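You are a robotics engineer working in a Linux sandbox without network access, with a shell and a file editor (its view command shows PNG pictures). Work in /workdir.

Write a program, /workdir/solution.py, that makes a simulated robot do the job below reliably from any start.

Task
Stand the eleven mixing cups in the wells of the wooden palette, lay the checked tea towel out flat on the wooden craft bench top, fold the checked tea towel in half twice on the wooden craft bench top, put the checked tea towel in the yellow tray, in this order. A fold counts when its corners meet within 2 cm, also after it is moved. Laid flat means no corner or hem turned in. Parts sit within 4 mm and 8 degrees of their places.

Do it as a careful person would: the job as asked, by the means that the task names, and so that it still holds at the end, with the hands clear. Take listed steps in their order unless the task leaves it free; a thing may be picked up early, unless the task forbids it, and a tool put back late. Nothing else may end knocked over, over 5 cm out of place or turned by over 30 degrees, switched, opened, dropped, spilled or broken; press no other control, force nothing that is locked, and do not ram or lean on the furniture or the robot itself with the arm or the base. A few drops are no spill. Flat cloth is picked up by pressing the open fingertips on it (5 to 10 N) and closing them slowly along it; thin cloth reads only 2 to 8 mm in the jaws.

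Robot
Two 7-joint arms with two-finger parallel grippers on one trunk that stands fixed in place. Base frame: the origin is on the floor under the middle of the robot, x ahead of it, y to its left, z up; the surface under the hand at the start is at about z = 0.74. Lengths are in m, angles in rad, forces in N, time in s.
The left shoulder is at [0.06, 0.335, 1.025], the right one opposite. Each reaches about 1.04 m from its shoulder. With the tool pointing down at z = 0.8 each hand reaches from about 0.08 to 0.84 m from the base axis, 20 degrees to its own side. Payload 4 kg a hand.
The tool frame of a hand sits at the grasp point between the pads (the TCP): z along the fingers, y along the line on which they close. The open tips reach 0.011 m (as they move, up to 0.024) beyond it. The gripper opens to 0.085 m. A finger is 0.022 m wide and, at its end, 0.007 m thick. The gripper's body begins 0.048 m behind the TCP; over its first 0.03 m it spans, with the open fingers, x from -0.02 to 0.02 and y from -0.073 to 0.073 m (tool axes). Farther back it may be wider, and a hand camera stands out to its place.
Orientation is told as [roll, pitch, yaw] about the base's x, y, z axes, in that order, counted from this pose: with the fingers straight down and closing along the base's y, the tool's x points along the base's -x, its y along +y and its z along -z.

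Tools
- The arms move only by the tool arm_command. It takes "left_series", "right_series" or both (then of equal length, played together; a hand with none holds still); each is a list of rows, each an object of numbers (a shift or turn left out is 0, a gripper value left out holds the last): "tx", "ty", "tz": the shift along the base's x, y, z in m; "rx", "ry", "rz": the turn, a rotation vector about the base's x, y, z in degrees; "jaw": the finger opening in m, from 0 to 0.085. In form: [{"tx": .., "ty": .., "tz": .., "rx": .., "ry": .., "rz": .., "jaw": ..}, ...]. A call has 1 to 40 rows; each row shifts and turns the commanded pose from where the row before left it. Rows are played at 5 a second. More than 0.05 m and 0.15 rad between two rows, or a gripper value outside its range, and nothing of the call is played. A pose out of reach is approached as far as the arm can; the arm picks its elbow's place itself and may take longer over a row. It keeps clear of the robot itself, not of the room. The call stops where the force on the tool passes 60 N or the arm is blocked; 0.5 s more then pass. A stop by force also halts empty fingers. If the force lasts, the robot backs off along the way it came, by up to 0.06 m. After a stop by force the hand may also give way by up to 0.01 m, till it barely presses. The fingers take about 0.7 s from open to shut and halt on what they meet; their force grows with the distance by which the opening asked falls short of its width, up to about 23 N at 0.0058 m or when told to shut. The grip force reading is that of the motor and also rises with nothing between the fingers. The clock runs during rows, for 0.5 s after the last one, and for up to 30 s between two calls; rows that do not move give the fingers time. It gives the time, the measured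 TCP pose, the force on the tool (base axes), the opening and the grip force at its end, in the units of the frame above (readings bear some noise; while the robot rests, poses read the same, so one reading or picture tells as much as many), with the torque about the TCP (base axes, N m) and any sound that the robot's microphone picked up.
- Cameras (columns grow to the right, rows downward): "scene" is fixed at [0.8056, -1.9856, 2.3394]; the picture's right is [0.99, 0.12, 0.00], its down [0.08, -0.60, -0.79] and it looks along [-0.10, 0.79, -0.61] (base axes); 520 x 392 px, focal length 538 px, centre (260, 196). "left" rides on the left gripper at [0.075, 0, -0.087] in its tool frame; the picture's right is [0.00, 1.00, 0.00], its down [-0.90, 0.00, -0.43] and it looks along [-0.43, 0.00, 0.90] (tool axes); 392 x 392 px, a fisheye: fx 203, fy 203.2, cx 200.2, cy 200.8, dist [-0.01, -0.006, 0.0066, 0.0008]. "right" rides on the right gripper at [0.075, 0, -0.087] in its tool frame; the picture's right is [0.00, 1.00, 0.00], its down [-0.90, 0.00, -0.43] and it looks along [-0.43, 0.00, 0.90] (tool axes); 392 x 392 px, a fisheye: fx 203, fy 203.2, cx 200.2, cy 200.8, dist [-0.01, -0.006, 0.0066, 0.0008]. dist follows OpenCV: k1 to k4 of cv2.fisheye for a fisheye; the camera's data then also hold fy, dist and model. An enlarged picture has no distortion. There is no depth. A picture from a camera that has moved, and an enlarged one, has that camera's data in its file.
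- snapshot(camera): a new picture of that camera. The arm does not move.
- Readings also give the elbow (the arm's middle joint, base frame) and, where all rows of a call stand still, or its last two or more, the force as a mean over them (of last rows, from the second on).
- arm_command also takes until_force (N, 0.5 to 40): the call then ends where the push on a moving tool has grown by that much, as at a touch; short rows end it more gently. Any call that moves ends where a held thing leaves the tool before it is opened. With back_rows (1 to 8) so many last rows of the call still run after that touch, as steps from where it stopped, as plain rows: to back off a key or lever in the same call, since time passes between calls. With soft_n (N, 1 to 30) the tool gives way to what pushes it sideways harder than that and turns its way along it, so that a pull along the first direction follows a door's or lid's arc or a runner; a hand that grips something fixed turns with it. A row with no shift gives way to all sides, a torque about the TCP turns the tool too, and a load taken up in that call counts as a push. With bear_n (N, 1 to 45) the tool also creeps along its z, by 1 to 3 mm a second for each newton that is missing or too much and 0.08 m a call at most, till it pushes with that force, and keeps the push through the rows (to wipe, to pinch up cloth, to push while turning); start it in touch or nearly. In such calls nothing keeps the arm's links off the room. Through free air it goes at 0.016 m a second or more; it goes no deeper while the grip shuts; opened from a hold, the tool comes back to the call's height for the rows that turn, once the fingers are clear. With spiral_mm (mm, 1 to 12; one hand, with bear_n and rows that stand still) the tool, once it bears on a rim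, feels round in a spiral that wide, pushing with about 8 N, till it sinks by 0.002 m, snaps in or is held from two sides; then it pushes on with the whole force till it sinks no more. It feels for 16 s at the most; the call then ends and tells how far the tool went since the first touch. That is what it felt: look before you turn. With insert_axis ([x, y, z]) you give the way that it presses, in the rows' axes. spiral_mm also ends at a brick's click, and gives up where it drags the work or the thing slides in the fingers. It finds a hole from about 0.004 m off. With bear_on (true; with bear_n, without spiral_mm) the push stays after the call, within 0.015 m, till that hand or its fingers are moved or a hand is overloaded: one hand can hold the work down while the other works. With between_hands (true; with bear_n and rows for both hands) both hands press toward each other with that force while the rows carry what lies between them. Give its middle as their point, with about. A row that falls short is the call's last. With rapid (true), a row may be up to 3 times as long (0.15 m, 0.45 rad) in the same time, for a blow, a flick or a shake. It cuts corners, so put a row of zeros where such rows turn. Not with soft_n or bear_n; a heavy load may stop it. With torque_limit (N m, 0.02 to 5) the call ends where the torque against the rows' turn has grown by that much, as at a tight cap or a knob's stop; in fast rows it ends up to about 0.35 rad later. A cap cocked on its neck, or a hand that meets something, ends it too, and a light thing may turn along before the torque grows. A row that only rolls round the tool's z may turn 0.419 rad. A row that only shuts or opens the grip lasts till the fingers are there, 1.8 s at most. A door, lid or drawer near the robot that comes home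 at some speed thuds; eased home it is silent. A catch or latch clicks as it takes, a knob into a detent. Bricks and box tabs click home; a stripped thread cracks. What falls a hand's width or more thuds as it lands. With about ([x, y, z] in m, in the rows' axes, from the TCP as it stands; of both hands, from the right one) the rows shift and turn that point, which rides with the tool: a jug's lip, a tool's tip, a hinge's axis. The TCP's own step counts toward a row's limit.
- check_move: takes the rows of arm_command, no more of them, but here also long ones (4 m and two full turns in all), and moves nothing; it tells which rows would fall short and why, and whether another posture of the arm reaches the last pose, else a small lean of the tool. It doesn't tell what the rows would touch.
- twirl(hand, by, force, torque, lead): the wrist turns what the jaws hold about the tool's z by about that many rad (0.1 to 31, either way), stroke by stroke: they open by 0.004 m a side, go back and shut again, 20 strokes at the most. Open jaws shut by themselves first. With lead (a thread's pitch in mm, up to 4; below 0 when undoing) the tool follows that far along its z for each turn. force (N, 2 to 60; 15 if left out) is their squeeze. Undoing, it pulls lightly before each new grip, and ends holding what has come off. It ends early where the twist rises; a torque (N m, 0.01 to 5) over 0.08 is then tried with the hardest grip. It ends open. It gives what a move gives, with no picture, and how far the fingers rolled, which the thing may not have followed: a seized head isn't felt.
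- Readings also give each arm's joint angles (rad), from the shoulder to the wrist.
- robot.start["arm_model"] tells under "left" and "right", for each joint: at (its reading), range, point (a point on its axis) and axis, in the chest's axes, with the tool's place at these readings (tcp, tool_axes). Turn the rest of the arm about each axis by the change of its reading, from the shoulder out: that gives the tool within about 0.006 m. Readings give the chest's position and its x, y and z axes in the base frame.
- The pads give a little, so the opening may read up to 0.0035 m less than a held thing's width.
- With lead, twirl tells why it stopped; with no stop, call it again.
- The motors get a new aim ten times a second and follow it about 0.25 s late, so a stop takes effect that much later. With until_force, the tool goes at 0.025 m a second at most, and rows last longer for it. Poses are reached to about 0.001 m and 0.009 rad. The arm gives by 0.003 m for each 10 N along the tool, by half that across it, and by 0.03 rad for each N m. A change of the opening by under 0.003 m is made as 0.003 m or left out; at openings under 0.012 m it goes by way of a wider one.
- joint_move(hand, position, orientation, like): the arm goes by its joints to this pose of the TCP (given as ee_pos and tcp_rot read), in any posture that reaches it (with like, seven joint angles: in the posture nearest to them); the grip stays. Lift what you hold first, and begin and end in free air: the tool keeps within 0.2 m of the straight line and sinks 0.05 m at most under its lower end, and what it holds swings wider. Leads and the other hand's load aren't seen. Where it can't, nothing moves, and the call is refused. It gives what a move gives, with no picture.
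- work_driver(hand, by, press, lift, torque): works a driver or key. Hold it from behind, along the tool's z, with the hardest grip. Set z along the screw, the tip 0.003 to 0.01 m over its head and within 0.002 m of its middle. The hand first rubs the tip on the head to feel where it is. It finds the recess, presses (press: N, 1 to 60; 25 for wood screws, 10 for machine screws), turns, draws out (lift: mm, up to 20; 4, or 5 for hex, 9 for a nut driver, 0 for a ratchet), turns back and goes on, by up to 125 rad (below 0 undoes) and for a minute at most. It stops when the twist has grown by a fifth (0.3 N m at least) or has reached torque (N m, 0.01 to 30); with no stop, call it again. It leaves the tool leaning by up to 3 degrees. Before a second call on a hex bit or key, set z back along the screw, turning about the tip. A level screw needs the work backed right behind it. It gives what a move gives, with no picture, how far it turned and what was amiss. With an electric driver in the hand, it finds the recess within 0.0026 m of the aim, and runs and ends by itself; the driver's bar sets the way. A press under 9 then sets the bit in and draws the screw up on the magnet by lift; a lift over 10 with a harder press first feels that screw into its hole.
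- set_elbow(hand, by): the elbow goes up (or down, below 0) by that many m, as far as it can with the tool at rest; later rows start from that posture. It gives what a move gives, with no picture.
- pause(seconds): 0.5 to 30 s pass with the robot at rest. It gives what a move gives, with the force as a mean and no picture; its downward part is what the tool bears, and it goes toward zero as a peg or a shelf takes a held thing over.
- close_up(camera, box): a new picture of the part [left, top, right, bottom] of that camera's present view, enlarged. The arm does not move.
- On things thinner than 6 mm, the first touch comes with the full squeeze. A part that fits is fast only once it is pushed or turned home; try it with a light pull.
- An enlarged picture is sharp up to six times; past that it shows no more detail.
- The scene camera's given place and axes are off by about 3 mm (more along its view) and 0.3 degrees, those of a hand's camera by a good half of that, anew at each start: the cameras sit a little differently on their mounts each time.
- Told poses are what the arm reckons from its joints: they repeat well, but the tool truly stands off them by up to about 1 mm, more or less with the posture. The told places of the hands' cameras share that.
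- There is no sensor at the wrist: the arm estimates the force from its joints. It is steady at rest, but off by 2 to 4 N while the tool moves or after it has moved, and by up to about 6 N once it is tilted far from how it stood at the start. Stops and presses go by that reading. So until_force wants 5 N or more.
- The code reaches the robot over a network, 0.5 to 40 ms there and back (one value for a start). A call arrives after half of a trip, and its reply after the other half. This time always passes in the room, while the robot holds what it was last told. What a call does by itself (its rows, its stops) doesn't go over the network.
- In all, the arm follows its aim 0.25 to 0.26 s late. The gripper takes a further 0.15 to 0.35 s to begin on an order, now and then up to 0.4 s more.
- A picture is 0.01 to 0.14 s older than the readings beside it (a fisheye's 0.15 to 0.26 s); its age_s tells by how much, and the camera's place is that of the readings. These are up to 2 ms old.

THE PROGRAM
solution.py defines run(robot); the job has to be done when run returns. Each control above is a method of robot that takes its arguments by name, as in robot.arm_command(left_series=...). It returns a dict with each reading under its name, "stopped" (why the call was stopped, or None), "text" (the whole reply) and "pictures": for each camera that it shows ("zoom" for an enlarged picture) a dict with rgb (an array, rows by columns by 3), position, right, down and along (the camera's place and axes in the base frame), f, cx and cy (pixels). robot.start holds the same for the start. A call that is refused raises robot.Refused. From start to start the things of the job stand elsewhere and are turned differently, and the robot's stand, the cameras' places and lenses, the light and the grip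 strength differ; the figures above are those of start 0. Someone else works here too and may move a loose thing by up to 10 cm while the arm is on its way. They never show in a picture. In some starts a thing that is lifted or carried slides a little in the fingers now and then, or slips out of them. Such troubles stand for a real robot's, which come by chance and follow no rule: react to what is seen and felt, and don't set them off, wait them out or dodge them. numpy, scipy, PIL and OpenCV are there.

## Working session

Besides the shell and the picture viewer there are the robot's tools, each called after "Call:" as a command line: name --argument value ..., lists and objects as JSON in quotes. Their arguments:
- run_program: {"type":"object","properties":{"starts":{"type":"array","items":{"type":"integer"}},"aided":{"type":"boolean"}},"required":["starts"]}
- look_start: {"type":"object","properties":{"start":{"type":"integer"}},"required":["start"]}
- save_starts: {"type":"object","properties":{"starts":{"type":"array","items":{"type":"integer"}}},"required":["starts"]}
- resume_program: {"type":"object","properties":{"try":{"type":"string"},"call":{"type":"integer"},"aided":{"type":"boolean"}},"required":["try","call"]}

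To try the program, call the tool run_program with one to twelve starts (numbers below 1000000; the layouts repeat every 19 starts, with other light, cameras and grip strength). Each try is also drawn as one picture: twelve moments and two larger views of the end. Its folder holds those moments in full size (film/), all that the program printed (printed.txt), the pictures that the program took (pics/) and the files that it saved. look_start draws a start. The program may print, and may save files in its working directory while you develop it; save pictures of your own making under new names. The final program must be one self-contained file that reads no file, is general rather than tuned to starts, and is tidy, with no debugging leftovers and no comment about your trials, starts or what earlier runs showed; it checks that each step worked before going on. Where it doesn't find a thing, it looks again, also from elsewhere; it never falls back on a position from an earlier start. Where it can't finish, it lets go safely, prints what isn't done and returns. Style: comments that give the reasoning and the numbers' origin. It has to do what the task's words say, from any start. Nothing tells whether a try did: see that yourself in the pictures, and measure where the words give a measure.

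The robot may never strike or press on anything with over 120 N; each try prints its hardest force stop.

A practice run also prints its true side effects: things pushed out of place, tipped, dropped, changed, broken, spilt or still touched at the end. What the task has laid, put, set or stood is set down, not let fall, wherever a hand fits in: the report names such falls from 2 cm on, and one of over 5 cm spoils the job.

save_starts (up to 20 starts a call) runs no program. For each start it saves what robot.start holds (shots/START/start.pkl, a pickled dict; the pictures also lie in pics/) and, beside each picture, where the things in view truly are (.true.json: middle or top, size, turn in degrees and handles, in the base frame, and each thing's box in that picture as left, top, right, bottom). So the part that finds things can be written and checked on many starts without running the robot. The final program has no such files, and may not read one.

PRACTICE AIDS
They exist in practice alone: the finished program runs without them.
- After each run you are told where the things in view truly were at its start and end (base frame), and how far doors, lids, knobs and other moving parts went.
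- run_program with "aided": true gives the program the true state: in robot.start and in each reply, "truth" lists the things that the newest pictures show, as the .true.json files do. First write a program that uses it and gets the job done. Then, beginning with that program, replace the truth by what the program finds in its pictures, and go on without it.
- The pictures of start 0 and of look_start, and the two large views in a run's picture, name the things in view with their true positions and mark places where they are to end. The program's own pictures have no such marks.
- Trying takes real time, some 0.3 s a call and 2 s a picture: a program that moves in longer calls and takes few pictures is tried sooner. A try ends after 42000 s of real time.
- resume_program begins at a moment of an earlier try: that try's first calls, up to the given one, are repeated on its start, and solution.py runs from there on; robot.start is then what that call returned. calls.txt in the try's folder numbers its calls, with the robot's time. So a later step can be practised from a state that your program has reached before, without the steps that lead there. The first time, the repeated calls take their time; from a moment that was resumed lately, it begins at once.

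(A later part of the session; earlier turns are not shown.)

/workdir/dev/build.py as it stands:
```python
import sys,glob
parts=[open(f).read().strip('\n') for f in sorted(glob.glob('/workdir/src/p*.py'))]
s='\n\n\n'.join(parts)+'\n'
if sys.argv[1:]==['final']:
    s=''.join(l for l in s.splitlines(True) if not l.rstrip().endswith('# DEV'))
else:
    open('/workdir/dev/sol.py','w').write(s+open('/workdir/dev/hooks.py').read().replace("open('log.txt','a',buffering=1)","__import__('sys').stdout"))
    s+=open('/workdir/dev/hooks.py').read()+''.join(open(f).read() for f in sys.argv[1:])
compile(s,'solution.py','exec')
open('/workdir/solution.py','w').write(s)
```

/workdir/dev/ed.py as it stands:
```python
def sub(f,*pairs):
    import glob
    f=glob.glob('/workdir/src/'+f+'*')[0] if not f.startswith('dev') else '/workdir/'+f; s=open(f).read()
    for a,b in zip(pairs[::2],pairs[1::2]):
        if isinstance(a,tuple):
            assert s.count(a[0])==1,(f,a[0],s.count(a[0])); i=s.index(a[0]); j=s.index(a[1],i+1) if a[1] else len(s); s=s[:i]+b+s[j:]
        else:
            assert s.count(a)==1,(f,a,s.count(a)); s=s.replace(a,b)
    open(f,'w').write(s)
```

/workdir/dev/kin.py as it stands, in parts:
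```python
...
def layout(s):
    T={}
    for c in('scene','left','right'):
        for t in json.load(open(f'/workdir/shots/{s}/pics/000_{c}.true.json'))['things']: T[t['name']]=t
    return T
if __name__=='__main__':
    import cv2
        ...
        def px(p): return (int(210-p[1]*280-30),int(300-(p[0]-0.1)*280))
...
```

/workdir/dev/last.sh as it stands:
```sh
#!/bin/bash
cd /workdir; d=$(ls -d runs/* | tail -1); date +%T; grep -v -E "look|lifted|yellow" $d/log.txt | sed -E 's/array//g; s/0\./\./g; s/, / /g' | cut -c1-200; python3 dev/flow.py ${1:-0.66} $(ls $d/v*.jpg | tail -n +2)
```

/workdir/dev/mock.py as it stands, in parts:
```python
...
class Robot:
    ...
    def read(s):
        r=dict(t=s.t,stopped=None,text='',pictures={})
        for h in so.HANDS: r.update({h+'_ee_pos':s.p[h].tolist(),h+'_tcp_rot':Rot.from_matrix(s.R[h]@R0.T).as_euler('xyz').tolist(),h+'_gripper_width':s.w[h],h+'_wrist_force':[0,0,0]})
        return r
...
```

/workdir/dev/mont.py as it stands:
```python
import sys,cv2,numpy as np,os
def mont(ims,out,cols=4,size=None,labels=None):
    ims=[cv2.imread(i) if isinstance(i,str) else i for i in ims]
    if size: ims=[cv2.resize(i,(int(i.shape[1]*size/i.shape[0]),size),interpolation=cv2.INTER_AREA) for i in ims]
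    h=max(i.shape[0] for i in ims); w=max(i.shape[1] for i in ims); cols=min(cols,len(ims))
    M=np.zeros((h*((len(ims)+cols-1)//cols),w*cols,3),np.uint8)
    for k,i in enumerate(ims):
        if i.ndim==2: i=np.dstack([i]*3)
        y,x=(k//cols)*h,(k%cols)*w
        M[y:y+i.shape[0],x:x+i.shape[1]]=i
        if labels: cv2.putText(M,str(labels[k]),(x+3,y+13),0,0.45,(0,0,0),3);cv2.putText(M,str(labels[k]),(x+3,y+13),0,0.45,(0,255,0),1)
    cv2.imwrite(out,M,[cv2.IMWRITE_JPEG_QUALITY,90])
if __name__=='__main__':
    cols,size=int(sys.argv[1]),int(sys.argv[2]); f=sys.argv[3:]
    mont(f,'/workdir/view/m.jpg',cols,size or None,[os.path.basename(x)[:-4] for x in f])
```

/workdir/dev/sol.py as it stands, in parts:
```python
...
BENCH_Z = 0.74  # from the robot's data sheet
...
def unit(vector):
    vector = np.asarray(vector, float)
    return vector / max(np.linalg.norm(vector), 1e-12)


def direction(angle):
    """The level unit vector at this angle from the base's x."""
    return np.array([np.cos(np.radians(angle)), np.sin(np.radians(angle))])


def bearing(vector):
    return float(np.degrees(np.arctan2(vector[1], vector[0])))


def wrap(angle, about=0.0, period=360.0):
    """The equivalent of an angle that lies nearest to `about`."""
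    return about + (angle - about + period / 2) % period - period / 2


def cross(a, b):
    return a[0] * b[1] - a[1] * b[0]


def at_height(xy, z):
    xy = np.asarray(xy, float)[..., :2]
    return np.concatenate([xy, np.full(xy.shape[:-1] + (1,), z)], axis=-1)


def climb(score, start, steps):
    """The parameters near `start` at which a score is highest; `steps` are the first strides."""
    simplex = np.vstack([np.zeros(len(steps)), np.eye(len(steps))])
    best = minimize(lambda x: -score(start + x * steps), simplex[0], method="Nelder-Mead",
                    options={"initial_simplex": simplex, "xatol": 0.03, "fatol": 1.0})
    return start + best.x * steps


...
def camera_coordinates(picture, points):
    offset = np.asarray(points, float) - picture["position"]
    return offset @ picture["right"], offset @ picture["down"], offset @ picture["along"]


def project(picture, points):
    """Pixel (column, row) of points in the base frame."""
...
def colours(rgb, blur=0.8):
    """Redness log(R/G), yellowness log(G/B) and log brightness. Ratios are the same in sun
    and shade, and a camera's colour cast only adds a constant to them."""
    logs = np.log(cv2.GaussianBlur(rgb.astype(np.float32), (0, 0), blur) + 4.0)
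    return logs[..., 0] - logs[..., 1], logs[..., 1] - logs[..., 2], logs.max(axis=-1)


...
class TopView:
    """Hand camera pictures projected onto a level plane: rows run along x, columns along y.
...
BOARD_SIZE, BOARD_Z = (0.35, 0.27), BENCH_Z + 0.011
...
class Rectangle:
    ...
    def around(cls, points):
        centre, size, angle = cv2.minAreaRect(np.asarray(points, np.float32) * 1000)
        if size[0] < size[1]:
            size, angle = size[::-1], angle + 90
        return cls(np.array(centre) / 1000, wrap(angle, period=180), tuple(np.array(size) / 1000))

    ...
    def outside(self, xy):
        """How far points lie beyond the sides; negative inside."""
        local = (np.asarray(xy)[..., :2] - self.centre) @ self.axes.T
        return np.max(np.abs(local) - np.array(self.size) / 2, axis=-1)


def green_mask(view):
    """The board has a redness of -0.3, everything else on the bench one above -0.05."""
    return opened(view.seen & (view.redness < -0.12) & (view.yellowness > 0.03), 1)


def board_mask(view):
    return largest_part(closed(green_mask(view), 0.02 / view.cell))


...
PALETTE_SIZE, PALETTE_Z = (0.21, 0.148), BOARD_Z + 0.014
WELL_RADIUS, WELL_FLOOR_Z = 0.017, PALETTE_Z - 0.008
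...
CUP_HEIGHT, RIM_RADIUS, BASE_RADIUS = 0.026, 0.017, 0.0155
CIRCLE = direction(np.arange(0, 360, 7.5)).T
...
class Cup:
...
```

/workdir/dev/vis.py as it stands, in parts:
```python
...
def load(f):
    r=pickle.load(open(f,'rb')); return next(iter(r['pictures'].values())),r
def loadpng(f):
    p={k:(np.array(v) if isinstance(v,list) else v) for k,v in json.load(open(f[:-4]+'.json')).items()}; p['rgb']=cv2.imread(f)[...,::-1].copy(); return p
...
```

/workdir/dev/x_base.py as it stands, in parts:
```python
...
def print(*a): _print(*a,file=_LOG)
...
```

View /workdir/view/m.jpg

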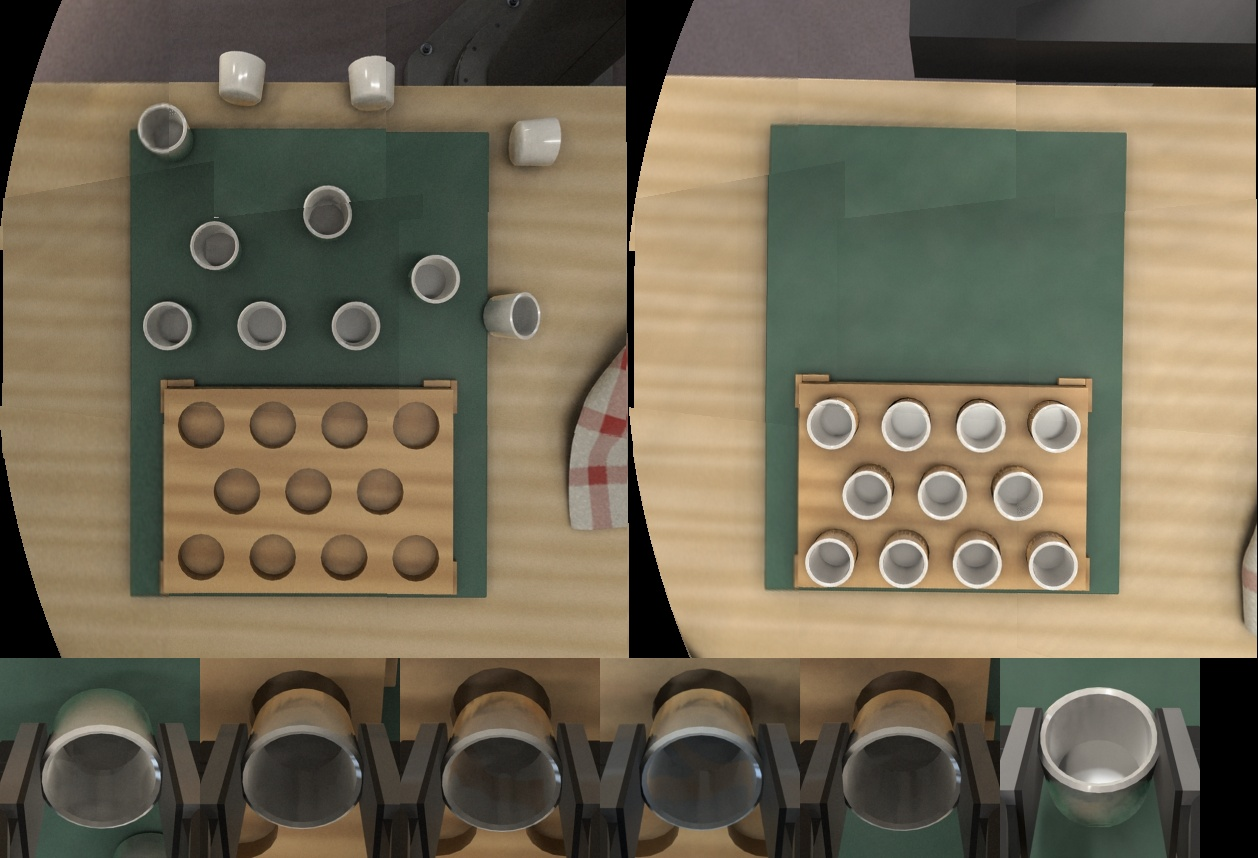

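```bash
cd /workdir && for s in 20 25 26 32; do echo "== $s"; grep -E "in hand|TROUBLE|!!|spiral" runs/008_start$s/log.txt | sed -E 's/^\[[^]]*\] +//; s/in hand //; s/0\.0/.0/g' | cut -c1-150 | awk 'NR%2==0 || /TROUBLE|!!|spiral/' | tr '\n' ';' | sed -E 's/ +/ /g' | cut -c1-1500; echo; done; python3 - <<'EOF'
import pickle,glob
d=pickle.load(open(sorted(glob.glob('/workdir/runs/008_start26/d*_survey.pkl'))[0],'rb'))
for p in d['pictures']: print({k:(v if k!='rgb' else v.shape) for k,v in p.items() if k in('position','age_s','along','f')})
EOF
```

```text
== 20
[ .0009 .0002 -.005 ] 0;[ .0006 -.0007 -.0053] 0;[-.0003 .0003 -.005 ] 0;[-.0003 -.0002 -.0048] 0;[-.0003 -.0005 -.0049] 0;[ .0003 .0002 -.0048] 0;[ .0004 .0002 -.0049] 0;[ .0002 .0003 -.0047] 0;[-.0003 0. -.0051] 1;[ .0002 -.0009 -.0055] 0;[ .0001 -.0003 -.0048] 0;[ 0. -.0055 -.0008] 89;!! arm_command stopped in row 7 (right hand): the force on the tool changed by as much as was asked; the commanded pose now l;[ .0001 -.0058 -.0003] 89;[-0. -.0005 -.0042] 0;

== 25
[-.0001 0. -.0045] 0;[ .0008 .0005 -.0047] 0;[ .0003 .0003 -.0047] 0;[ .0003 .0002 -.0047] 0;[ .0003 .0003 -.0048] 0;[ .0005 .0005 -.0048] 0;[ .0002 -0. -.0051] 0;[ .0004 .0001 -.005 ] 0;[ .0002 .0005 -.0049] 0;[ .0004 .0001 -.0054] 7;[-0. .0001 -.0046] 0;[ .0009 0. -.0053] 0;[ .0004 -.0001 -.0046] 1;

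== 26
[ .0011 .0004 -.0044] 0;[-.0002 -.0003 -.0048] 0;[-.0006 .0002 -.0051] 0;[-.0001 -.0003 -.0044] 0;[-.0008 0. -.005 ] 0;[ .0002 -.0003 -.0044] 0;[ .0011 -.0003 -.0047] 0;[ .0004 .0006 -.0052] 1;[ .0001 -.0002 -.0046] 0;[-.0003 -.0018 -.0019] 6;[-.0008 -.0004 -.0048] 0;!! arm_command stopped in row 4 (right hand): the force on the tool changed by as much as was asked; the commanded pose now l;[ .0051 .0004 -.0005] 89;[-.0003 -.0059 -.0005] 88;[ .0001 -.0006 -.0052] 0;[ .0079 -.0023 -.0003] 86;TROUBLE the hand holds no cup;[-.0013 -.0003 -.0047] 16;[-.001 0. -.0048] 0;

== 32
[ .0006 .0004 -.0054] 0;[ .0002 0. -.0046] 0;!! arm_command stopped in row 1 (right hand): the force on the tool changed by as much as was asked; the commanded pose now l;TROUBLE a finger met something on its way down to a cup;[ 0. .001 -.0051] 1;[ .0005 .0002 -.0051] 0;[ .0009 .0001 -.0037] 0;[ .0003 .0003 -.0041] 0;[-.0003 .0001 -.005 ] 0;[ .0008 .0004 -.0056] 0;[ .0005 .0008 -.0049] 0;[ .0001 .0007 -.0052] 0;[ .0001 .001 -.0063] 9;[ .0006 .0002 -.005 ] 0;

{'position': array([ 0.47610414, -0.42557376,  1.12068703]), 'along': array([ 0.0055,  0.432 , -0.9018]), 'f': 203.0, 'age_s': 0.245}
{'position': array([ 0.47620414, -0.42577376,  1.12068703]), 'along': array([ 0.0052,  0.4318, -0.9019]), 'f': 206.9, 'age_s': 0.232}
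{'position': array([ 0.47620414, -0.42597376,  1.12068703]), 'along': array([ 0.0049,  0.4317, -0.902 ]), 'f': 566.6, 'age_s': 0.252}
{'position': array([ 0.47620414, -0.42617376,  1.12068703]), 'along': array([ 0.0043,  0.4315, -0.9021]), 'f': 800.6, 'age_s': 0.249}
{'position': array([ 0.47620414, -0.42627376,  1.12068703]), 'along': array([ 0.0041,  0.4315, -0.9021]), 'f': 464.0, 'age_s': 0.226}
{'position': array([ 0.47630414, -0.42627376,  1.12058703]), 'along': array([ 0.0036,  0.4315, -0.9021]), 'f': 710.6, 'age_s': 0.246}
{'position': array([ 0.47630414, -0.42617376,  1.12058703]), 'along': array([ 0.003 ,  0.4316, -0.9021]), 'f': 873.2, 'age_s': 0.242}
{'position': array([ 0.47660414, -0.42587376,  1.12038703]), 'along': array([ 0.0022,  0.4318, -0.902 ]), 'f': 207.7, 'age_s': 0.229}
{'position': array([ 0.47660414, -0.42587376,  1.12038703]), 'along': array([ 0.0019,  0.4318, -0.902 ]), 'f': 569.8, 'age_s': 0.249}
{'position': array([ 0.47670414, -0.42577376,  1.12038703]), 'along': array([ 0.0015,  0.4318, -0.902 ]), 'f': 804.9, 'age_s': 0.236}
```

```bash
cd /workdir && cat > /tmp/e.py <<'EOF'
import sys; sys.path.insert(0,'/workdir/dev')
from ed import sub
sub('p4','WELL_RADIUS, WELL_FLOOR_Z = 0.017, PALETTE_Z - 0.008','WELL_RADIUS, WELL_FLOOR_Z = 0.017, PALETTE_Z - 0.009',
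'CUP_HEIGHT, RIM_RADIUS, BASE_RADIUS = 0.026, 0.017, 0.0155','CUP_HEIGHT, RIM_RADIUS, MOUTH_RADIUS, BASE_RADIUS, CHAMFER = 0.026, 0.017, 0.01475, 0.0155, 0.002',
'''        return CUP_HEIGHT / 2 * up + BASE_RADIUS * level
''','''        return CUP_HEIGHT / 2 * up + BASE_RADIUS * level

    def ring(self, radius, height):
        """A circle round its axis, at this height above its base."""
        level = at_height(direction(self.towards + 90), 0.0)
        return (self.centre + (height - CUP_HEIGHT / 2) * self.axis
                + radius * CIRCLE @ [np.cross(level, self.axis), level])


class CupPicture:
    """A close-up in which a cup is known by its edges. Its colours tell little: it is glossy,
    and mirrors the board or the wood."""

    def __init__(self, picture, near):
        self.picture = picture
        self.scale = picture["f"] / camera_coordinates(picture, near)[2]  # pixels a metre
        redness, yellowness, brightness = colours(picture["rgb"], 0.00025 * self.scale)
        self.layers = np.dstack([2 * redness, 2 * yellowness, brightness])

    def steps_across(self, points, gap, shifts):
        """The change of colour from inside to outside, all round the outline of these points."""
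        hull = cv2.convexHull(np.float32(project(self.picture, points)))[:, 0]
        hull = np.vstack([hull, hull[:1]])
        passed = np.cumsum([0, *np.linalg.norm(np.diff(hull, axis=0), axis=1)])
        marks = np.linspace(0, passed[-1], 81)
        marks = np.transpose([np.interp(marks, passed, coordinate) for coordinate in hull.T])
        outward = np.diff(marks, axis=0)[:, ::-1] * [1, -1] * (gap * self.scale * 80 / passed[-1])
        middles = (marks[1:] + marks[:-1]) / 2 + shifts[:, None]
        inner, outer = (cv2.remap(self.layers, np.float32(middles + step), None, cv2.INTER_LINEAR,
                                  borderMode=cv2.BORDER_REPLICATE) for step in (-outward, outward))
        return outer - inner

    def likeness(self, cup, gap, shifts=((0.0, 0.0, 0.0),)):
        """For each shift of the cup, the part of its outline that shows. If its mouth faces the
        camera, a bright rim adds to that, and the lack of one counts against it."""
        shifts = project(self.picture, cup.centre + shifts) - project(self.picture, cup.centre)
        body = np.vstack([cup.ring(RIM_RADIUS, CUP_HEIGHT), cup.ring(BASE_RADIUS, CHAMFER),
                          cup.ring(BASE_RADIUS - CHAMFER, 0.0)])
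        outline = np.tanh(np.linalg.norm(self.steps_across(body, gap, shifts), axis=-1) / 0.35)
        mouth = cup.ring(MOUTH_RADIUS, CUP_HEIGHT)
        facing = unit(self.picture["position"] - mouth.mean(axis=0)) @ cup.axis
        rim = np.tanh(self.steps_across(mouth, gap, shifts)[..., 2] / 0.25) - 0.25
        return outline.mean(axis=1) + np.clip(3 * facing, 0, 1) * rim.mean(axis=1)


def fit_cup(views, xy, support_z):
    """The pose that best explains these pictures of a cup near a point, and its likeness."""
    def likeness(cup, *arguments):
        return np.mean([view.likeness(cup, *arguments) for view in views], axis=0)

    steps = np.arange(-0.018, 0.019, 0.0015)
    shifts = at_height(list(itertools.product(steps, steps)), 0.0)
    trials = []
    for tilt, count in ((0, 1), (30, 12), (88, 24), (180, 1)):
        for towards in np.arange(0, 360, 360 / count):
            cup = Cup(None, tilt, towards)
            cup.centre = at_height(xy, support_z + cup.height_above_support)
            scores = likeness(cup, 0.0012, shifts)
            trials.append((scores.max(), replace(cup, centre=cup.centre + shifts[scores.argmax()])))

    def posed(fit):
        return Cup(fit[:3], np.linalg.norm(fit[3:]), bearing(fit[3:]))

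    fits = []
    for _, cup in sorted(trials, key=lambda trial: -trial[0])[:5]:
        fit = np.array([*cup.centre, *cup.tilt * direction(cup.towards)])
        for gap in (0.001, 0.0004):
            fit = climb(lambda fit, gap=gap: likeness(posed(fit), gap)[0], fit,
                        gap * np.array([1, 1, 3, 6000, 6000]))
        fits.append((posed(fit), likeness(posed(fit), 0.0006)[0]))
    return max(fits, key=lambda fit: fit[1])
''')
EOF
python3 /tmp/e.py && python3 dev/build.py dev/y3.py && cat > dev/t_cup.py <<'EOF'
import sys; sys.path.insert(0,'/workdir/dev')
from sol import *
import pickle,glob,time
ims=[]; E=[]; rng=np.random.default_rng(0)
for f in sorted(glob.glob('/workdir/runs/008_start*/d*_cup.pkl')):
    d=pickle.load(open(f,'rb')); c,tilt,tw=d['true']; t0=time.time()
    board=Rectangle(*d['board'],BOARD_SIZE); g=c[:2]+rng.uniform(-0.008,0.008,2)
    V=CupPicture(d['pictures'][0],c); cup,s=fit_cup([V],g,BOARD_Z if board.outside(g)<0 else BENCH_Z)
    e=(cup.centre-c)*1000
    if tilt==0: E.append([*e,cup.tilt,s])
    if tilt or np.abs(e).max()>4 or cup.tilt>8:
        print(f[-15:-8],e.round(1),round(cup.tilt),tilt,round(wrap(cup.towards-tw)),round(s,2),round(time.time()-t0,1))
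        im=d['pictures'][0]['rgb'][...,::-1].copy()
        for r,h,col in((RIM_RADIUS,CUP_HEIGHT,(0,0,255)),(BASE_RADIUS,CHAMFER,(255,0,0))): cv2.polylines(im,[np.int32(project(V.picture,cup.ring(r,h))*16)],True,col,1,cv2.LINE_AA,4)
        ims.append(cv2.resize(im[70:340,60:330],(200,200),interpolation=cv2.INTER_AREA))
E=np.array(E); print(E.mean(0),E.std(0),E.min(0),E.max(0))
while len(ims)%7: ims.append(ims[0]*0)
cv2.imwrite('/workdir/view/m.jpg',np.vstack([np.hstack(ims[i:i+7]) for i in range(0,len(ims),7)]))
EOF
python3 dev/t_cup.py
```

```text
20/d031 [1.3 1.1 0.9] 31 30 -2 1.51 1.4
20/d032 [-2.6 -2.9  1.2] 25 30 24 1.43 1.3
20/d039 [ 1.1 -0.9  1.9] 89 89 0 0.84 1.3
20/d043 [-0.3 -0.2  0.6] 89 89 2 1.33 1.0
25/d031 [-1.2  2.3 -1.3] 94 87 -5 0.86 1.2
25/d032 [ 1.3  2.  -1.6] 88 87 -2 1.4 1.7
25/d039 [-1.7  0.5 -0.9] 28 28 -2 1.42 1.7
26/d013 [-10.1   1.7  -0.3] 1 0.0 173 1.5 1.3
26/d025 [-1.3 -0.3 -0.6] 31 31 1 1.5 1.2
26/d026 [-3.2  1.8  1.2] 21 31 -22 1.23 1.2
26/d033 [-0.3 -0.3 -1.5] 94 86 20 0.83 1.0
26/d034 [-1.  -0.7 -0.7] 87 86 17 1.34 1.4
26/d041 [-1.3  0.3  0.8] 88 89 -4 0.88 1.7
26/d045 [-0.7 -1.4 -0.1] 90 88 -3 1.3 1.5
26/d052 [ 0.2 -0.1  0.3] 87 86 17 0.88 1.5
26/d053 [-0.2 -1.   1.1] 87 86 18 0.87 1.5
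26/d057 [-0.8 -0.2 -0.1] 87 86 20 1.32 1.6
26/d059 [ 0.9 -1.2  1.3] 88 86 19 0.98 1.1
26/d060 [-1.1 -1.5 -0.6] 87 86 19 1.38 0.7
32/d033 [-9.6  5.7 -0.3] 1 0.0 -165 1.47 0.9
32/d036 [-0.3  6.  -0.9] 95 89 2 0.8 1.0
32/d037 [-1.5 -2.6 -1.3] 89 89 3 1.36 1.2
[-1.5871  0.352  -1.3244  0.8226  1.4619] [2.0546 1.2924 1.1876 0.3525 0.0462] [-10.1479  -2.1367  -3.6976   0.038    1.3293] [1.4204 5.658  1.4303 1.551  1.5565]
```

View /workdir/view/m.jpg

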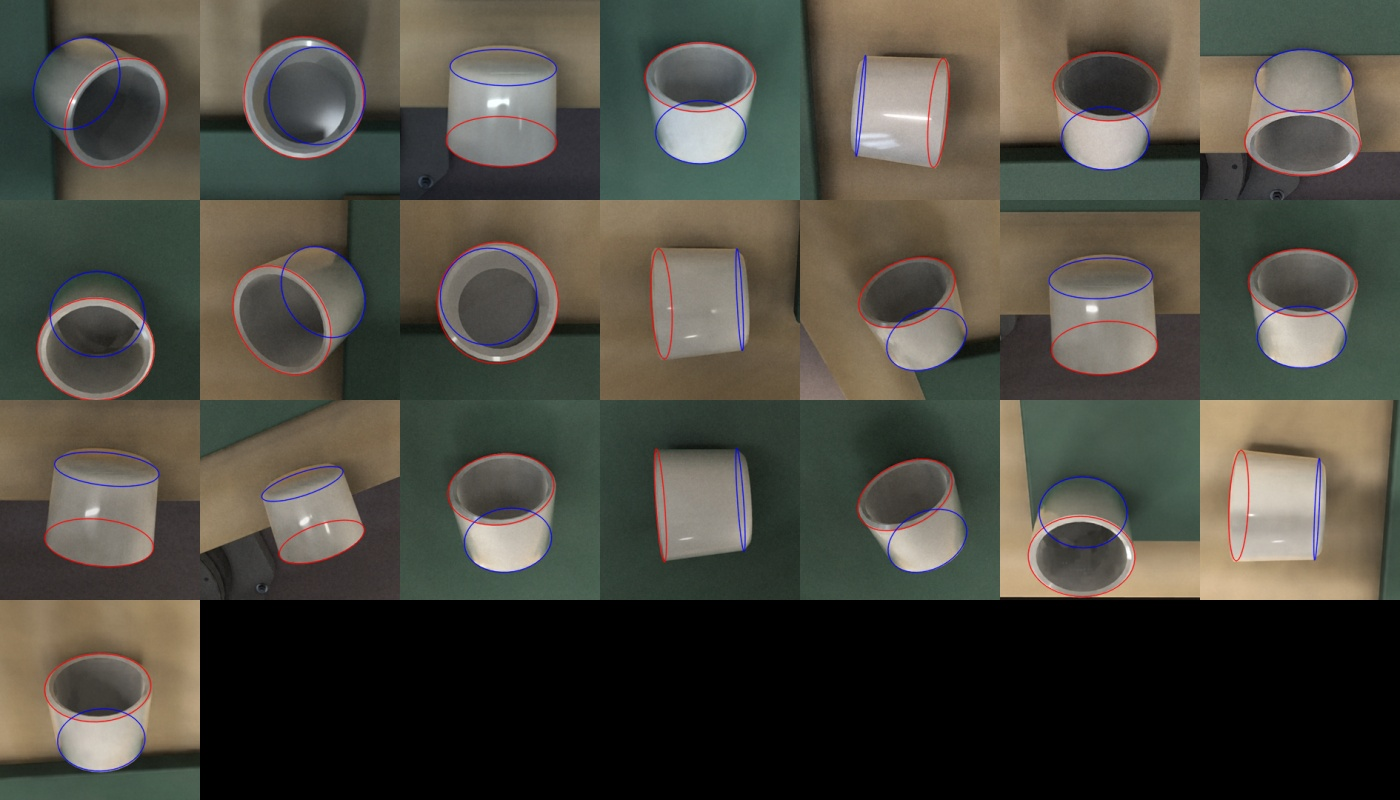

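```bash
cd /workdir && ls runs/012_start81/pics | head -12; cat runs/012_start81/pics/$(ls runs/012_start81/pics | grep right.json | sed -n 2p) | cut -c1-600; cat dev/vis.py; sed -n 1,45p dev/kin.py | grep -n "def \|layout" ; ls runs | cut -c1-3 | uniq -c | tr '\n' ' '
```

```text
000_left.json
000_left.png
000_right.json
000_right.png
000_scene.json
000_scene.png
001_left.json
001_left.png
002_right.json
002_right.png
008_right.json
008_right.png
{"position": [0.3542, -0.3328, 1.163], "right": [-0.0015, 1.0, 0.0016], "down": [0.9017, 0.0007, 0.4322], "along": [0.4322, 0.0021, -0.9017], "f": 203.0, "cx": 200.2, "cy": 200.8, "fy": 203.2, "dist": [-0.01, -0.006, 0.0066, 0.0008], "model": "fisheye", "age_s": 0.223}
import numpy as np,cv2,pickle,glob,json
from mont import mont
def project(pic,X):
    d=np.asarray(X,float)-pic['position']; x,y,z=d@pic['right'],d@pic['down'],d@pic['along']
    if pic.get('model')=='fisheye':
        r=np.hypot(x,y)+1e-12; t=np.arctan2(r,z); k=pic['dist']; s=t*(1+k[0]*t**2+k[1]*t**4+k[2]*t**6+k[3]*t**8)/r
        return np.stack([pic['cx']+pic['f']*x*s,pic['cy']+pic['fy']*y*s],-1)
    return np.stack([pic['cx']+pic['f']*x/z,pic['cy']+pic['f']*y/z],-1)
def ortho(pic,c,r,res,z=0.742):
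    n=int(2*r/res); g=(np.arange(n)-n/2)*res
    X=np.stack([*np.meshgrid(c[0]+g,c[1]+g,indexing='ij'),np.full((n,n),z)],-1)
    uv=project(pic,X).astype(np.float32)
    return cv2.remap(pic['rgb'],uv[...,0],uv[...,1],cv2.INTER_CUBIC)
def load(f):
    r=pickle.load(open(f,'rb')); return next(iter(r['pictures'].values())),r
def loadpng(f):
    p={k:(np.array(v) if isinstance(v,list) else v) for k,v in json.load(open(f[:-4]+'.json')).items()}; p['rgb']=cv2.imread(f)[...,::-1].copy(); return p
def towel(rep):
    for t in rep.get('truth',[]):
        if 'tea towel' in t['name']: return t
5:def fk(h,q,pts=False):
12:def Rh(head,tilt=0,toward=0):
15:def ik(h,p,R,like):
17:    def f(q):
20:def layout(s):
34:        T=layout(s); im=np.zeros((300,420,3),np.uint8)
35:        def px(p): return (int(210-p[1]*280-30),int(300-(p[0]-0.1)*280))
36:        def rect(c,sz,yaw,col):
      1 002       1 003       4 004       6 005       1 006       4 007      12 008      12 009      12 010       1 011      12 012       1 013       1 014       1 015 
```

```bash
cd /workdir && sed -n 20,30p dev/kin.py && cat > dev/boards.py <<'EOF'
import sys; sys.path.insert(0,'/workdir/dev')
from sol import *
import glob,re,json
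from vis import loadpng
from kin import layout
def boards():
    for r in sorted(glob.glob('/workdir/runs/0*_start*')):
        if int(r.split('/')[-1][:3]) not in (8,9,10,12): continue
        s=int(r.split('start')[1]); best=None
        for f in sorted(glob.glob(r+'/pics/*_right.png'))[2:6]:
            p=loadpng(f)
            if abs(p['position'][2]-1.165)>0.02 or p['right'][1]<0.9: continue
            spot=p['position'][:2]; v=TopView([p],spot-(0.3,0.45),spot+(0.3,0.45),BOARD_Z,0.0015); m=board_mask(v)
            if not m.any(): continue
            R=Rectangle.around(v.outline(m))
            if np.abs(np.subtract(R.size,BOARD_SIZE)).max()<0.02: best=(r[-11:],s,p,Rectangle(R.centre,R.angle,BOARD_SIZE),v)
        if best: yield best
if __name__=='__main__':
  for r,s,p,B,v in boards():
    T=layout(s%19); T=list(T.values()) if isinstance(T,dict) else T
    cups=np.array([t['centre'] for t in T if 'mixing' in t['name']]); px=np.round(project(p,cups+[0,0,0.008])).astype(int)
    L=np.dstack(colours(p['rgb'],2.0))[px[:,1],px[:,0]]
    o=B.outside(v.xy); g=green_mask(v); A=np.dstack([v.redness,v.yellowness,v.brightness])
    w=(o>0.008)&(o<0.03)&v.seen; pal=(np.abs(v.xy-B.centre-[0.09,0])<[0.06,0.09]).all(-1)
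    f=lambda a:' '.join(f'{x:5.2f}' for x in a)
    print(f'{s:3d}','green',f(np.median(A[g],0)),'|wood',f(np.median(A[w],0)),f'{np.percentile(A[w][:,1],3):.2f}','|pal',f(np.median(A[pal],0)[:2]),'|cups',f(np.percentile(L,0,axis=0)),'..',f(L.max(0)))
EOF
python3 dev/boards.py
```

```text
def layout(s):
    T={}
    for c in('scene','left','right'):
        for t in json.load(open(f'/workdir/shots/{s}/pics/000_{c}.true.json'))['things']: T[t['name']]=t
    return T
if __name__=='__main__':
    import cv2
    from mont import mont
    for h,s in(('left',1),('right',-1)):
        for p in([0.42,0.3*s,1.0],[0.45,0.335*s,1.0],[0.5,0,1.25],[0.4,0,1.25],[0.2,0.33*s,0.78],[0.22,0.0,0.78]):
            q,e=ik(h,p,Rh(0),np.array([0,0.3,0,1.6,0,1.2,0])); print(h,p,q.round(2),round(e,4))
```

```bash
cd /workdir && python3 - <<'EOF'
import sys; sys.path.insert(0,'dev')
from kin import layout
print(list(layout(5).keys()))
import glob,json
for f in sorted(glob.glob('runs/012_start81/pics/*_right.json'))[:6]: print(f,json.load(open(f))['position'],json.load(open(f))['right'])
EOF
```

```text
['mixing cup', 'checked tea towel', 'wooden craft bench top', 'towel tray', 'yellow tray', 'cup board']
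runs/012_start81/pics/000_right.json [0.3541, -0.3327, 1.163] [-0.0014, 1.0, 0.0016]
runs/012_start81/pics/002_right.json [0.3542, -0.3328, 1.163] [-0.0015, 1.0, 0.0016]
runs/012_start81/pics/008_right.json [0.4806, -0.33, 1.1702] [0.0034, -1.0, -0.0036]
runs/012_start81/pics/010_right.json [0.507, -0.4263, 1.1708] [-0.002, -1.0, -0.0077]
```

```bash
cd /workdir && python3 - <<'EOF'
s=open('dev/boards.py').read()
s=s.replace("p['right'][1]<0.9","p['right'][1]>-0.9")
s=s.replace("T=layout(s%19); T=list(T.values()) if isinstance(T,dict) else T","T=cups_of(s)")
s=s.replace("def boards():","""def cups_of(s):
    T={}
    for c in('scene','left','right'):
        for t in json.load(open(f'/workdir/shots/{s%19}/pics/000_{c}.true.json'))['things']:
            if 'mixing' in t['name']: T[tuple(t['centre'])]=t
    return list(T.values())
def boards():""")
open('dev/boards.py','w').write(s)
EOF
python3 dev/boards.py 2>&1 | tail -50
```

```text
  1 green -0.15  0.11  4.58 |wood  0.18  0.20  5.30 0.07 |pal  0.25  0.27 |cups  0.06  0.01  4.61 ..  0.09  0.04  5.44
 13 green -0.17  0.14  4.53 |wood  0.16  0.25  5.28 0.20 |pal  0.24  0.31 |cups  0.04  0.05  4.53 ..  0.07  0.07  5.50
 18 green -0.20  0.13  4.38 |wood  0.14  0.24  5.15 0.16 |pal  0.23  0.33 |cups  0.04  0.04  4.37 ..  0.06  0.08  5.18
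 20 green -0.27  0.07  4.36 |wood  0.07  0.19  5.02 0.04 |pal  0.15  0.25 |cups -0.04 -0.02  4.35 .. -0.02  0.02  5.28
 25 green -0.19  0.11  4.59 |wood  0.14  0.21  5.28 0.07 |pal  0.22  0.27 |cups  0.03  0.02  4.66 ..  0.05  0.05  5.40
 26 green -0.21  0.14  4.36 |wood  0.13  0.25  5.08 0.08 |pal  0.21  0.31 |cups  0.02  0.04  4.40 ..  0.05  0.08  5.23
 32 green -0.20  0.13  4.60 |wood  0.13  0.23  5.33 0.19 |pal  0.21  0.30 |cups  0.02  0.05  4.58 ..  0.04  0.06  5.52
 35 green -0.25  0.05  4.22 |wood  0.10  0.15  4.97 0.10 |pal  0.18  0.21 |cups -0.02 -0.06  4.23 .. -0.00 -0.03  5.19
 40 green -0.14  0.14  4.37 |wood  0.20  0.25  5.20 0.13 |pal  0.28  0.31 |cups  0.10  0.06  4.35 ..  0.12  0.08  4.98
 43 green -0.22  0.15  4.60 |wood  0.14  0.24  5.35 0.17 |pal  0.24  0.35 |cups  0.02  0.03  4.51 ..  0.05  0.06  4.97
  6 green -0.20  0.12  4.88 |wood  0.10  0.21  5.54 0.07 |pal  0.17  0.27 |cups  0.00  0.01  4.93 ..  0.03  0.04  5.55
  8 green -0.21  0.10  4.66 |wood  0.12  0.20  5.31 0.16 |pal  0.20  0.26 |cups  0.01  0.01  4.69 ..  0.03  0.04  5.12
  0 green -0.21  0.15  4.53 |wood  0.12  0.25  5.19 0.20 |pal  0.21  0.33 |cups  0.01  0.05  4.51 ..  0.04  0.10  5.34
  1 green -0.15  0.11  4.57 |wood  0.18  0.20  5.31 0.08 |pal  0.25  0.26 |cups  0.06  0.01  4.63 ..  0.09  0.04  5.42
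 10 green -0.20  0.10  4.72 |wood  0.13  0.20  5.42 0.16 |pal  0.20  0.25 |cups  0.01  0.01  4.80 ..  0.03  0.03  5.54
 11 green -0.16  0.15  4.40 |wood  0.17  0.26  5.20 0.21 |pal  0.25  0.34 |cups  0.07  0.07  4.49 ..  0.09  0.08  5.18
  2 green -0.15  0.14  4.36 |wood  0.18  0.25  5.17 0.14 |pal  0.26  0.32 |cups  0.08  0.06  4.34 ..  0.09  0.08  4.84
  3 green -0.17  0.16  4.64 |wood  0.16  0.26  5.34 0.12 |pal  0.23  0.32 |cups  0.04  0.08  4.59 ..  0.07  0.09  5.08
  4 green -0.28  0.10  4.45 |wood  0.06  0.20  5.09 0.06 |pal  0.14  0.27 |cups -0.11  0.01  4.59 .. -0.01  0.08  5.24
  5 green -0.21  0.11  4.64 |wood  0.12  0.21  5.38 0.14 |pal  0.20  0.28 |cups  0.02  0.04  4.52 ..  0.04  0.06  5.10
  6 green -0.20  0.12  4.89 |wood  0.10  0.21  5.54 0.06 |pal  0.16  0.27 |cups  0.00  0.03  4.99 ..  0.02  0.04  5.52
  7 green -0.20  0.13  4.66 |wood  0.14  0.24  5.39 0.07 |pal  0.22  0.31 |cups  0.02  0.04  4.67 ..  0.05  0.06  5.52
  8 green -0.21  0.10  4.66 |wood  0.12  0.20  5.31 0.16 |pal  0.19  0.26 |cups  0.00  0.02  4.77 ..  0.03  0.04  5.08
  9 green -0.19  0.10  4.40 |wood  0.16  0.20  5.14 0.07 |pal  0.23  0.26 |cups  0.05 -0.00  4.48 ..  0.06  0.02  5.13
  0 green -0.21  0.15  4.53 |wood  0.12  0.25  5.19 0.20 |pal  0.21  0.33 |cups  0.00  0.06  4.52 ..  0.05  0.12  5.30
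  1 green -0.15  0.11  4.58 |wood  0.18  0.20  5.30 0.06 |pal  0.25  0.27 |cups  0.07  0.01  4.66 ..  0.09  0.04  5.39
 10 green -0.20  0.10  4.72 |wood  0.13  0.20  5.42 0.16 |pal  0.20  0.25 |cups  0.01  0.01  4.73 ..  0.03  0.03  5.54
 11 green -0.16  0.15  4.40 |wood  0.17  0.26  5.20 0.20 |pal  0.25  0.33 |cups  0.06  0.06  4.49 ..  0.09  0.09  5.24
 12 green -0.26  0.07  4.42 |wood  0.08  0.19  5.04 0.06 |pal  0.17  0.28 |cups -0.04 -0.01  4.46 .. -0.02  0.00  5.33
  2 green -0.15  0.14  4.36 |wood  0.18  0.25  5.16 0.14 |pal  0.26  0.32 |cups  0.08  0.06  4.37 ..  0.09  0.07  4.83
  3 green -0.17  0.16  4.64 |wood  0.16  0.26  5.34 0.11 |pal  0.23  0.32 |cups  0.04  0.07  4.64 ..  0.07  0.10  5.20
  4 green -0.28  0.10  4.46 |wood  0.06  0.20  5.09 0.05 |pal  0.14  0.27 |cups -0.11 -0.00  4.78 ..  0.00  0.10  5.03
  5 green -0.21  0.11  4.64 |wood  0.12  0.21  5.38 0.15 |pal  0.20  0.28 |cups  0.02  0.03  4.45 ..  0.04  0.05  5.11
  7 green -0.20  0.13  4.67 |wood  0.14  0.23  5.38 0.07 |pal  0.22  0.30 |cups  0.02  0.04  4.75 ..  0.05  0.07  5.53
  8 green -0.21  0.10  4.66 |wood  0.12  0.20  5.31 0.16 |pal  0.19  0.26 |cups  0.01  0.01  4.74 ..  0.03  0.03  5.07
  9 green -0.19  0.10  4.41 |wood  0.16  0.20  5.14 0.08 |pal  0.23  0.26 |cups  0.04  0.00  4.48 ..  0.06  0.02  5.05
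101 green -0.19  0.10  4.41 |wood  0.14  0.21  5.13 0.06 |pal  0.23  0.28 |cups  0.03  0.01  4.57 ..  0.04  0.04  5.33
123 green -0.17  0.16  4.64 |wood  0.15  0.25  5.34 0.14 |pal  0.22  0.32 |cups  0.05  0.06  4.79 ..  0.07  0.10  5.39
144 green -0.25  0.12  4.28 |wood  0.09  0.24  5.02 0.19 |pal  0.17  0.29 |cups -0.02  0.03  4.33 .. -0.01  0.05  5.08
165 green -0.17  0.13  4.47 |wood  0.16  0.24  5.23 0.19 |pal  0.24  0.31 |cups  0.05  0.05  4.41 ..  0.07  0.07  5.48
185 green -0.20  0.09  4.59 |wood  0.13  0.19  5.31 0.14 |pal  0.21  0.26 |cups  0.03  0.02  4.61 ..  0.04  0.02  5.43
205 green -0.18  0.13  4.47 |wood  0.15  0.23  5.20 0.18 |pal  0.24  0.31 |cups  0.04  0.05  4.51 ..  0.06  0.06  5.44
 21 green -0.21  0.12  4.44 |wood  0.12  0.23  5.17 0.12 |pal  0.21  0.30 |cups  0.02  0.05  4.32 ..  0.03  0.07  4.85
225 green -0.27  0.08  4.55 |wood  0.06  0.20  5.23 0.14 |pal  0.14  0.26 |cups -0.05 -0.00  4.39 .. -0.04  0.01  5.37
245 green -0.20  0.19  4.16 |wood  0.15  0.30  4.93 0.15 |pal  0.25  0.39 |cups  0.04  0.10  4.19 ..  0.07  0.13  5.12
 39 green -0.23  0.12  4.78 |wood  0.09  0.21  5.43 0.09 |pal  0.17  0.27 |cups -0.01  0.02  4.77 ..  0.00  0.06  5.46
 61 green -0.21  0.11  4.47 |wood  0.13  0.21  5.18 0.07 |pal  0.21  0.28 |cups  0.02  0.02  4.49 ..  0.03  0.04  5.32
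 81 green -0.17  0.13  4.47 |wood  0.16  0.24  5.22 0.17 |pal  0.24  0.30 |cups  0.06  0.04  4.39 ..  0.09  0.07  4.87
```

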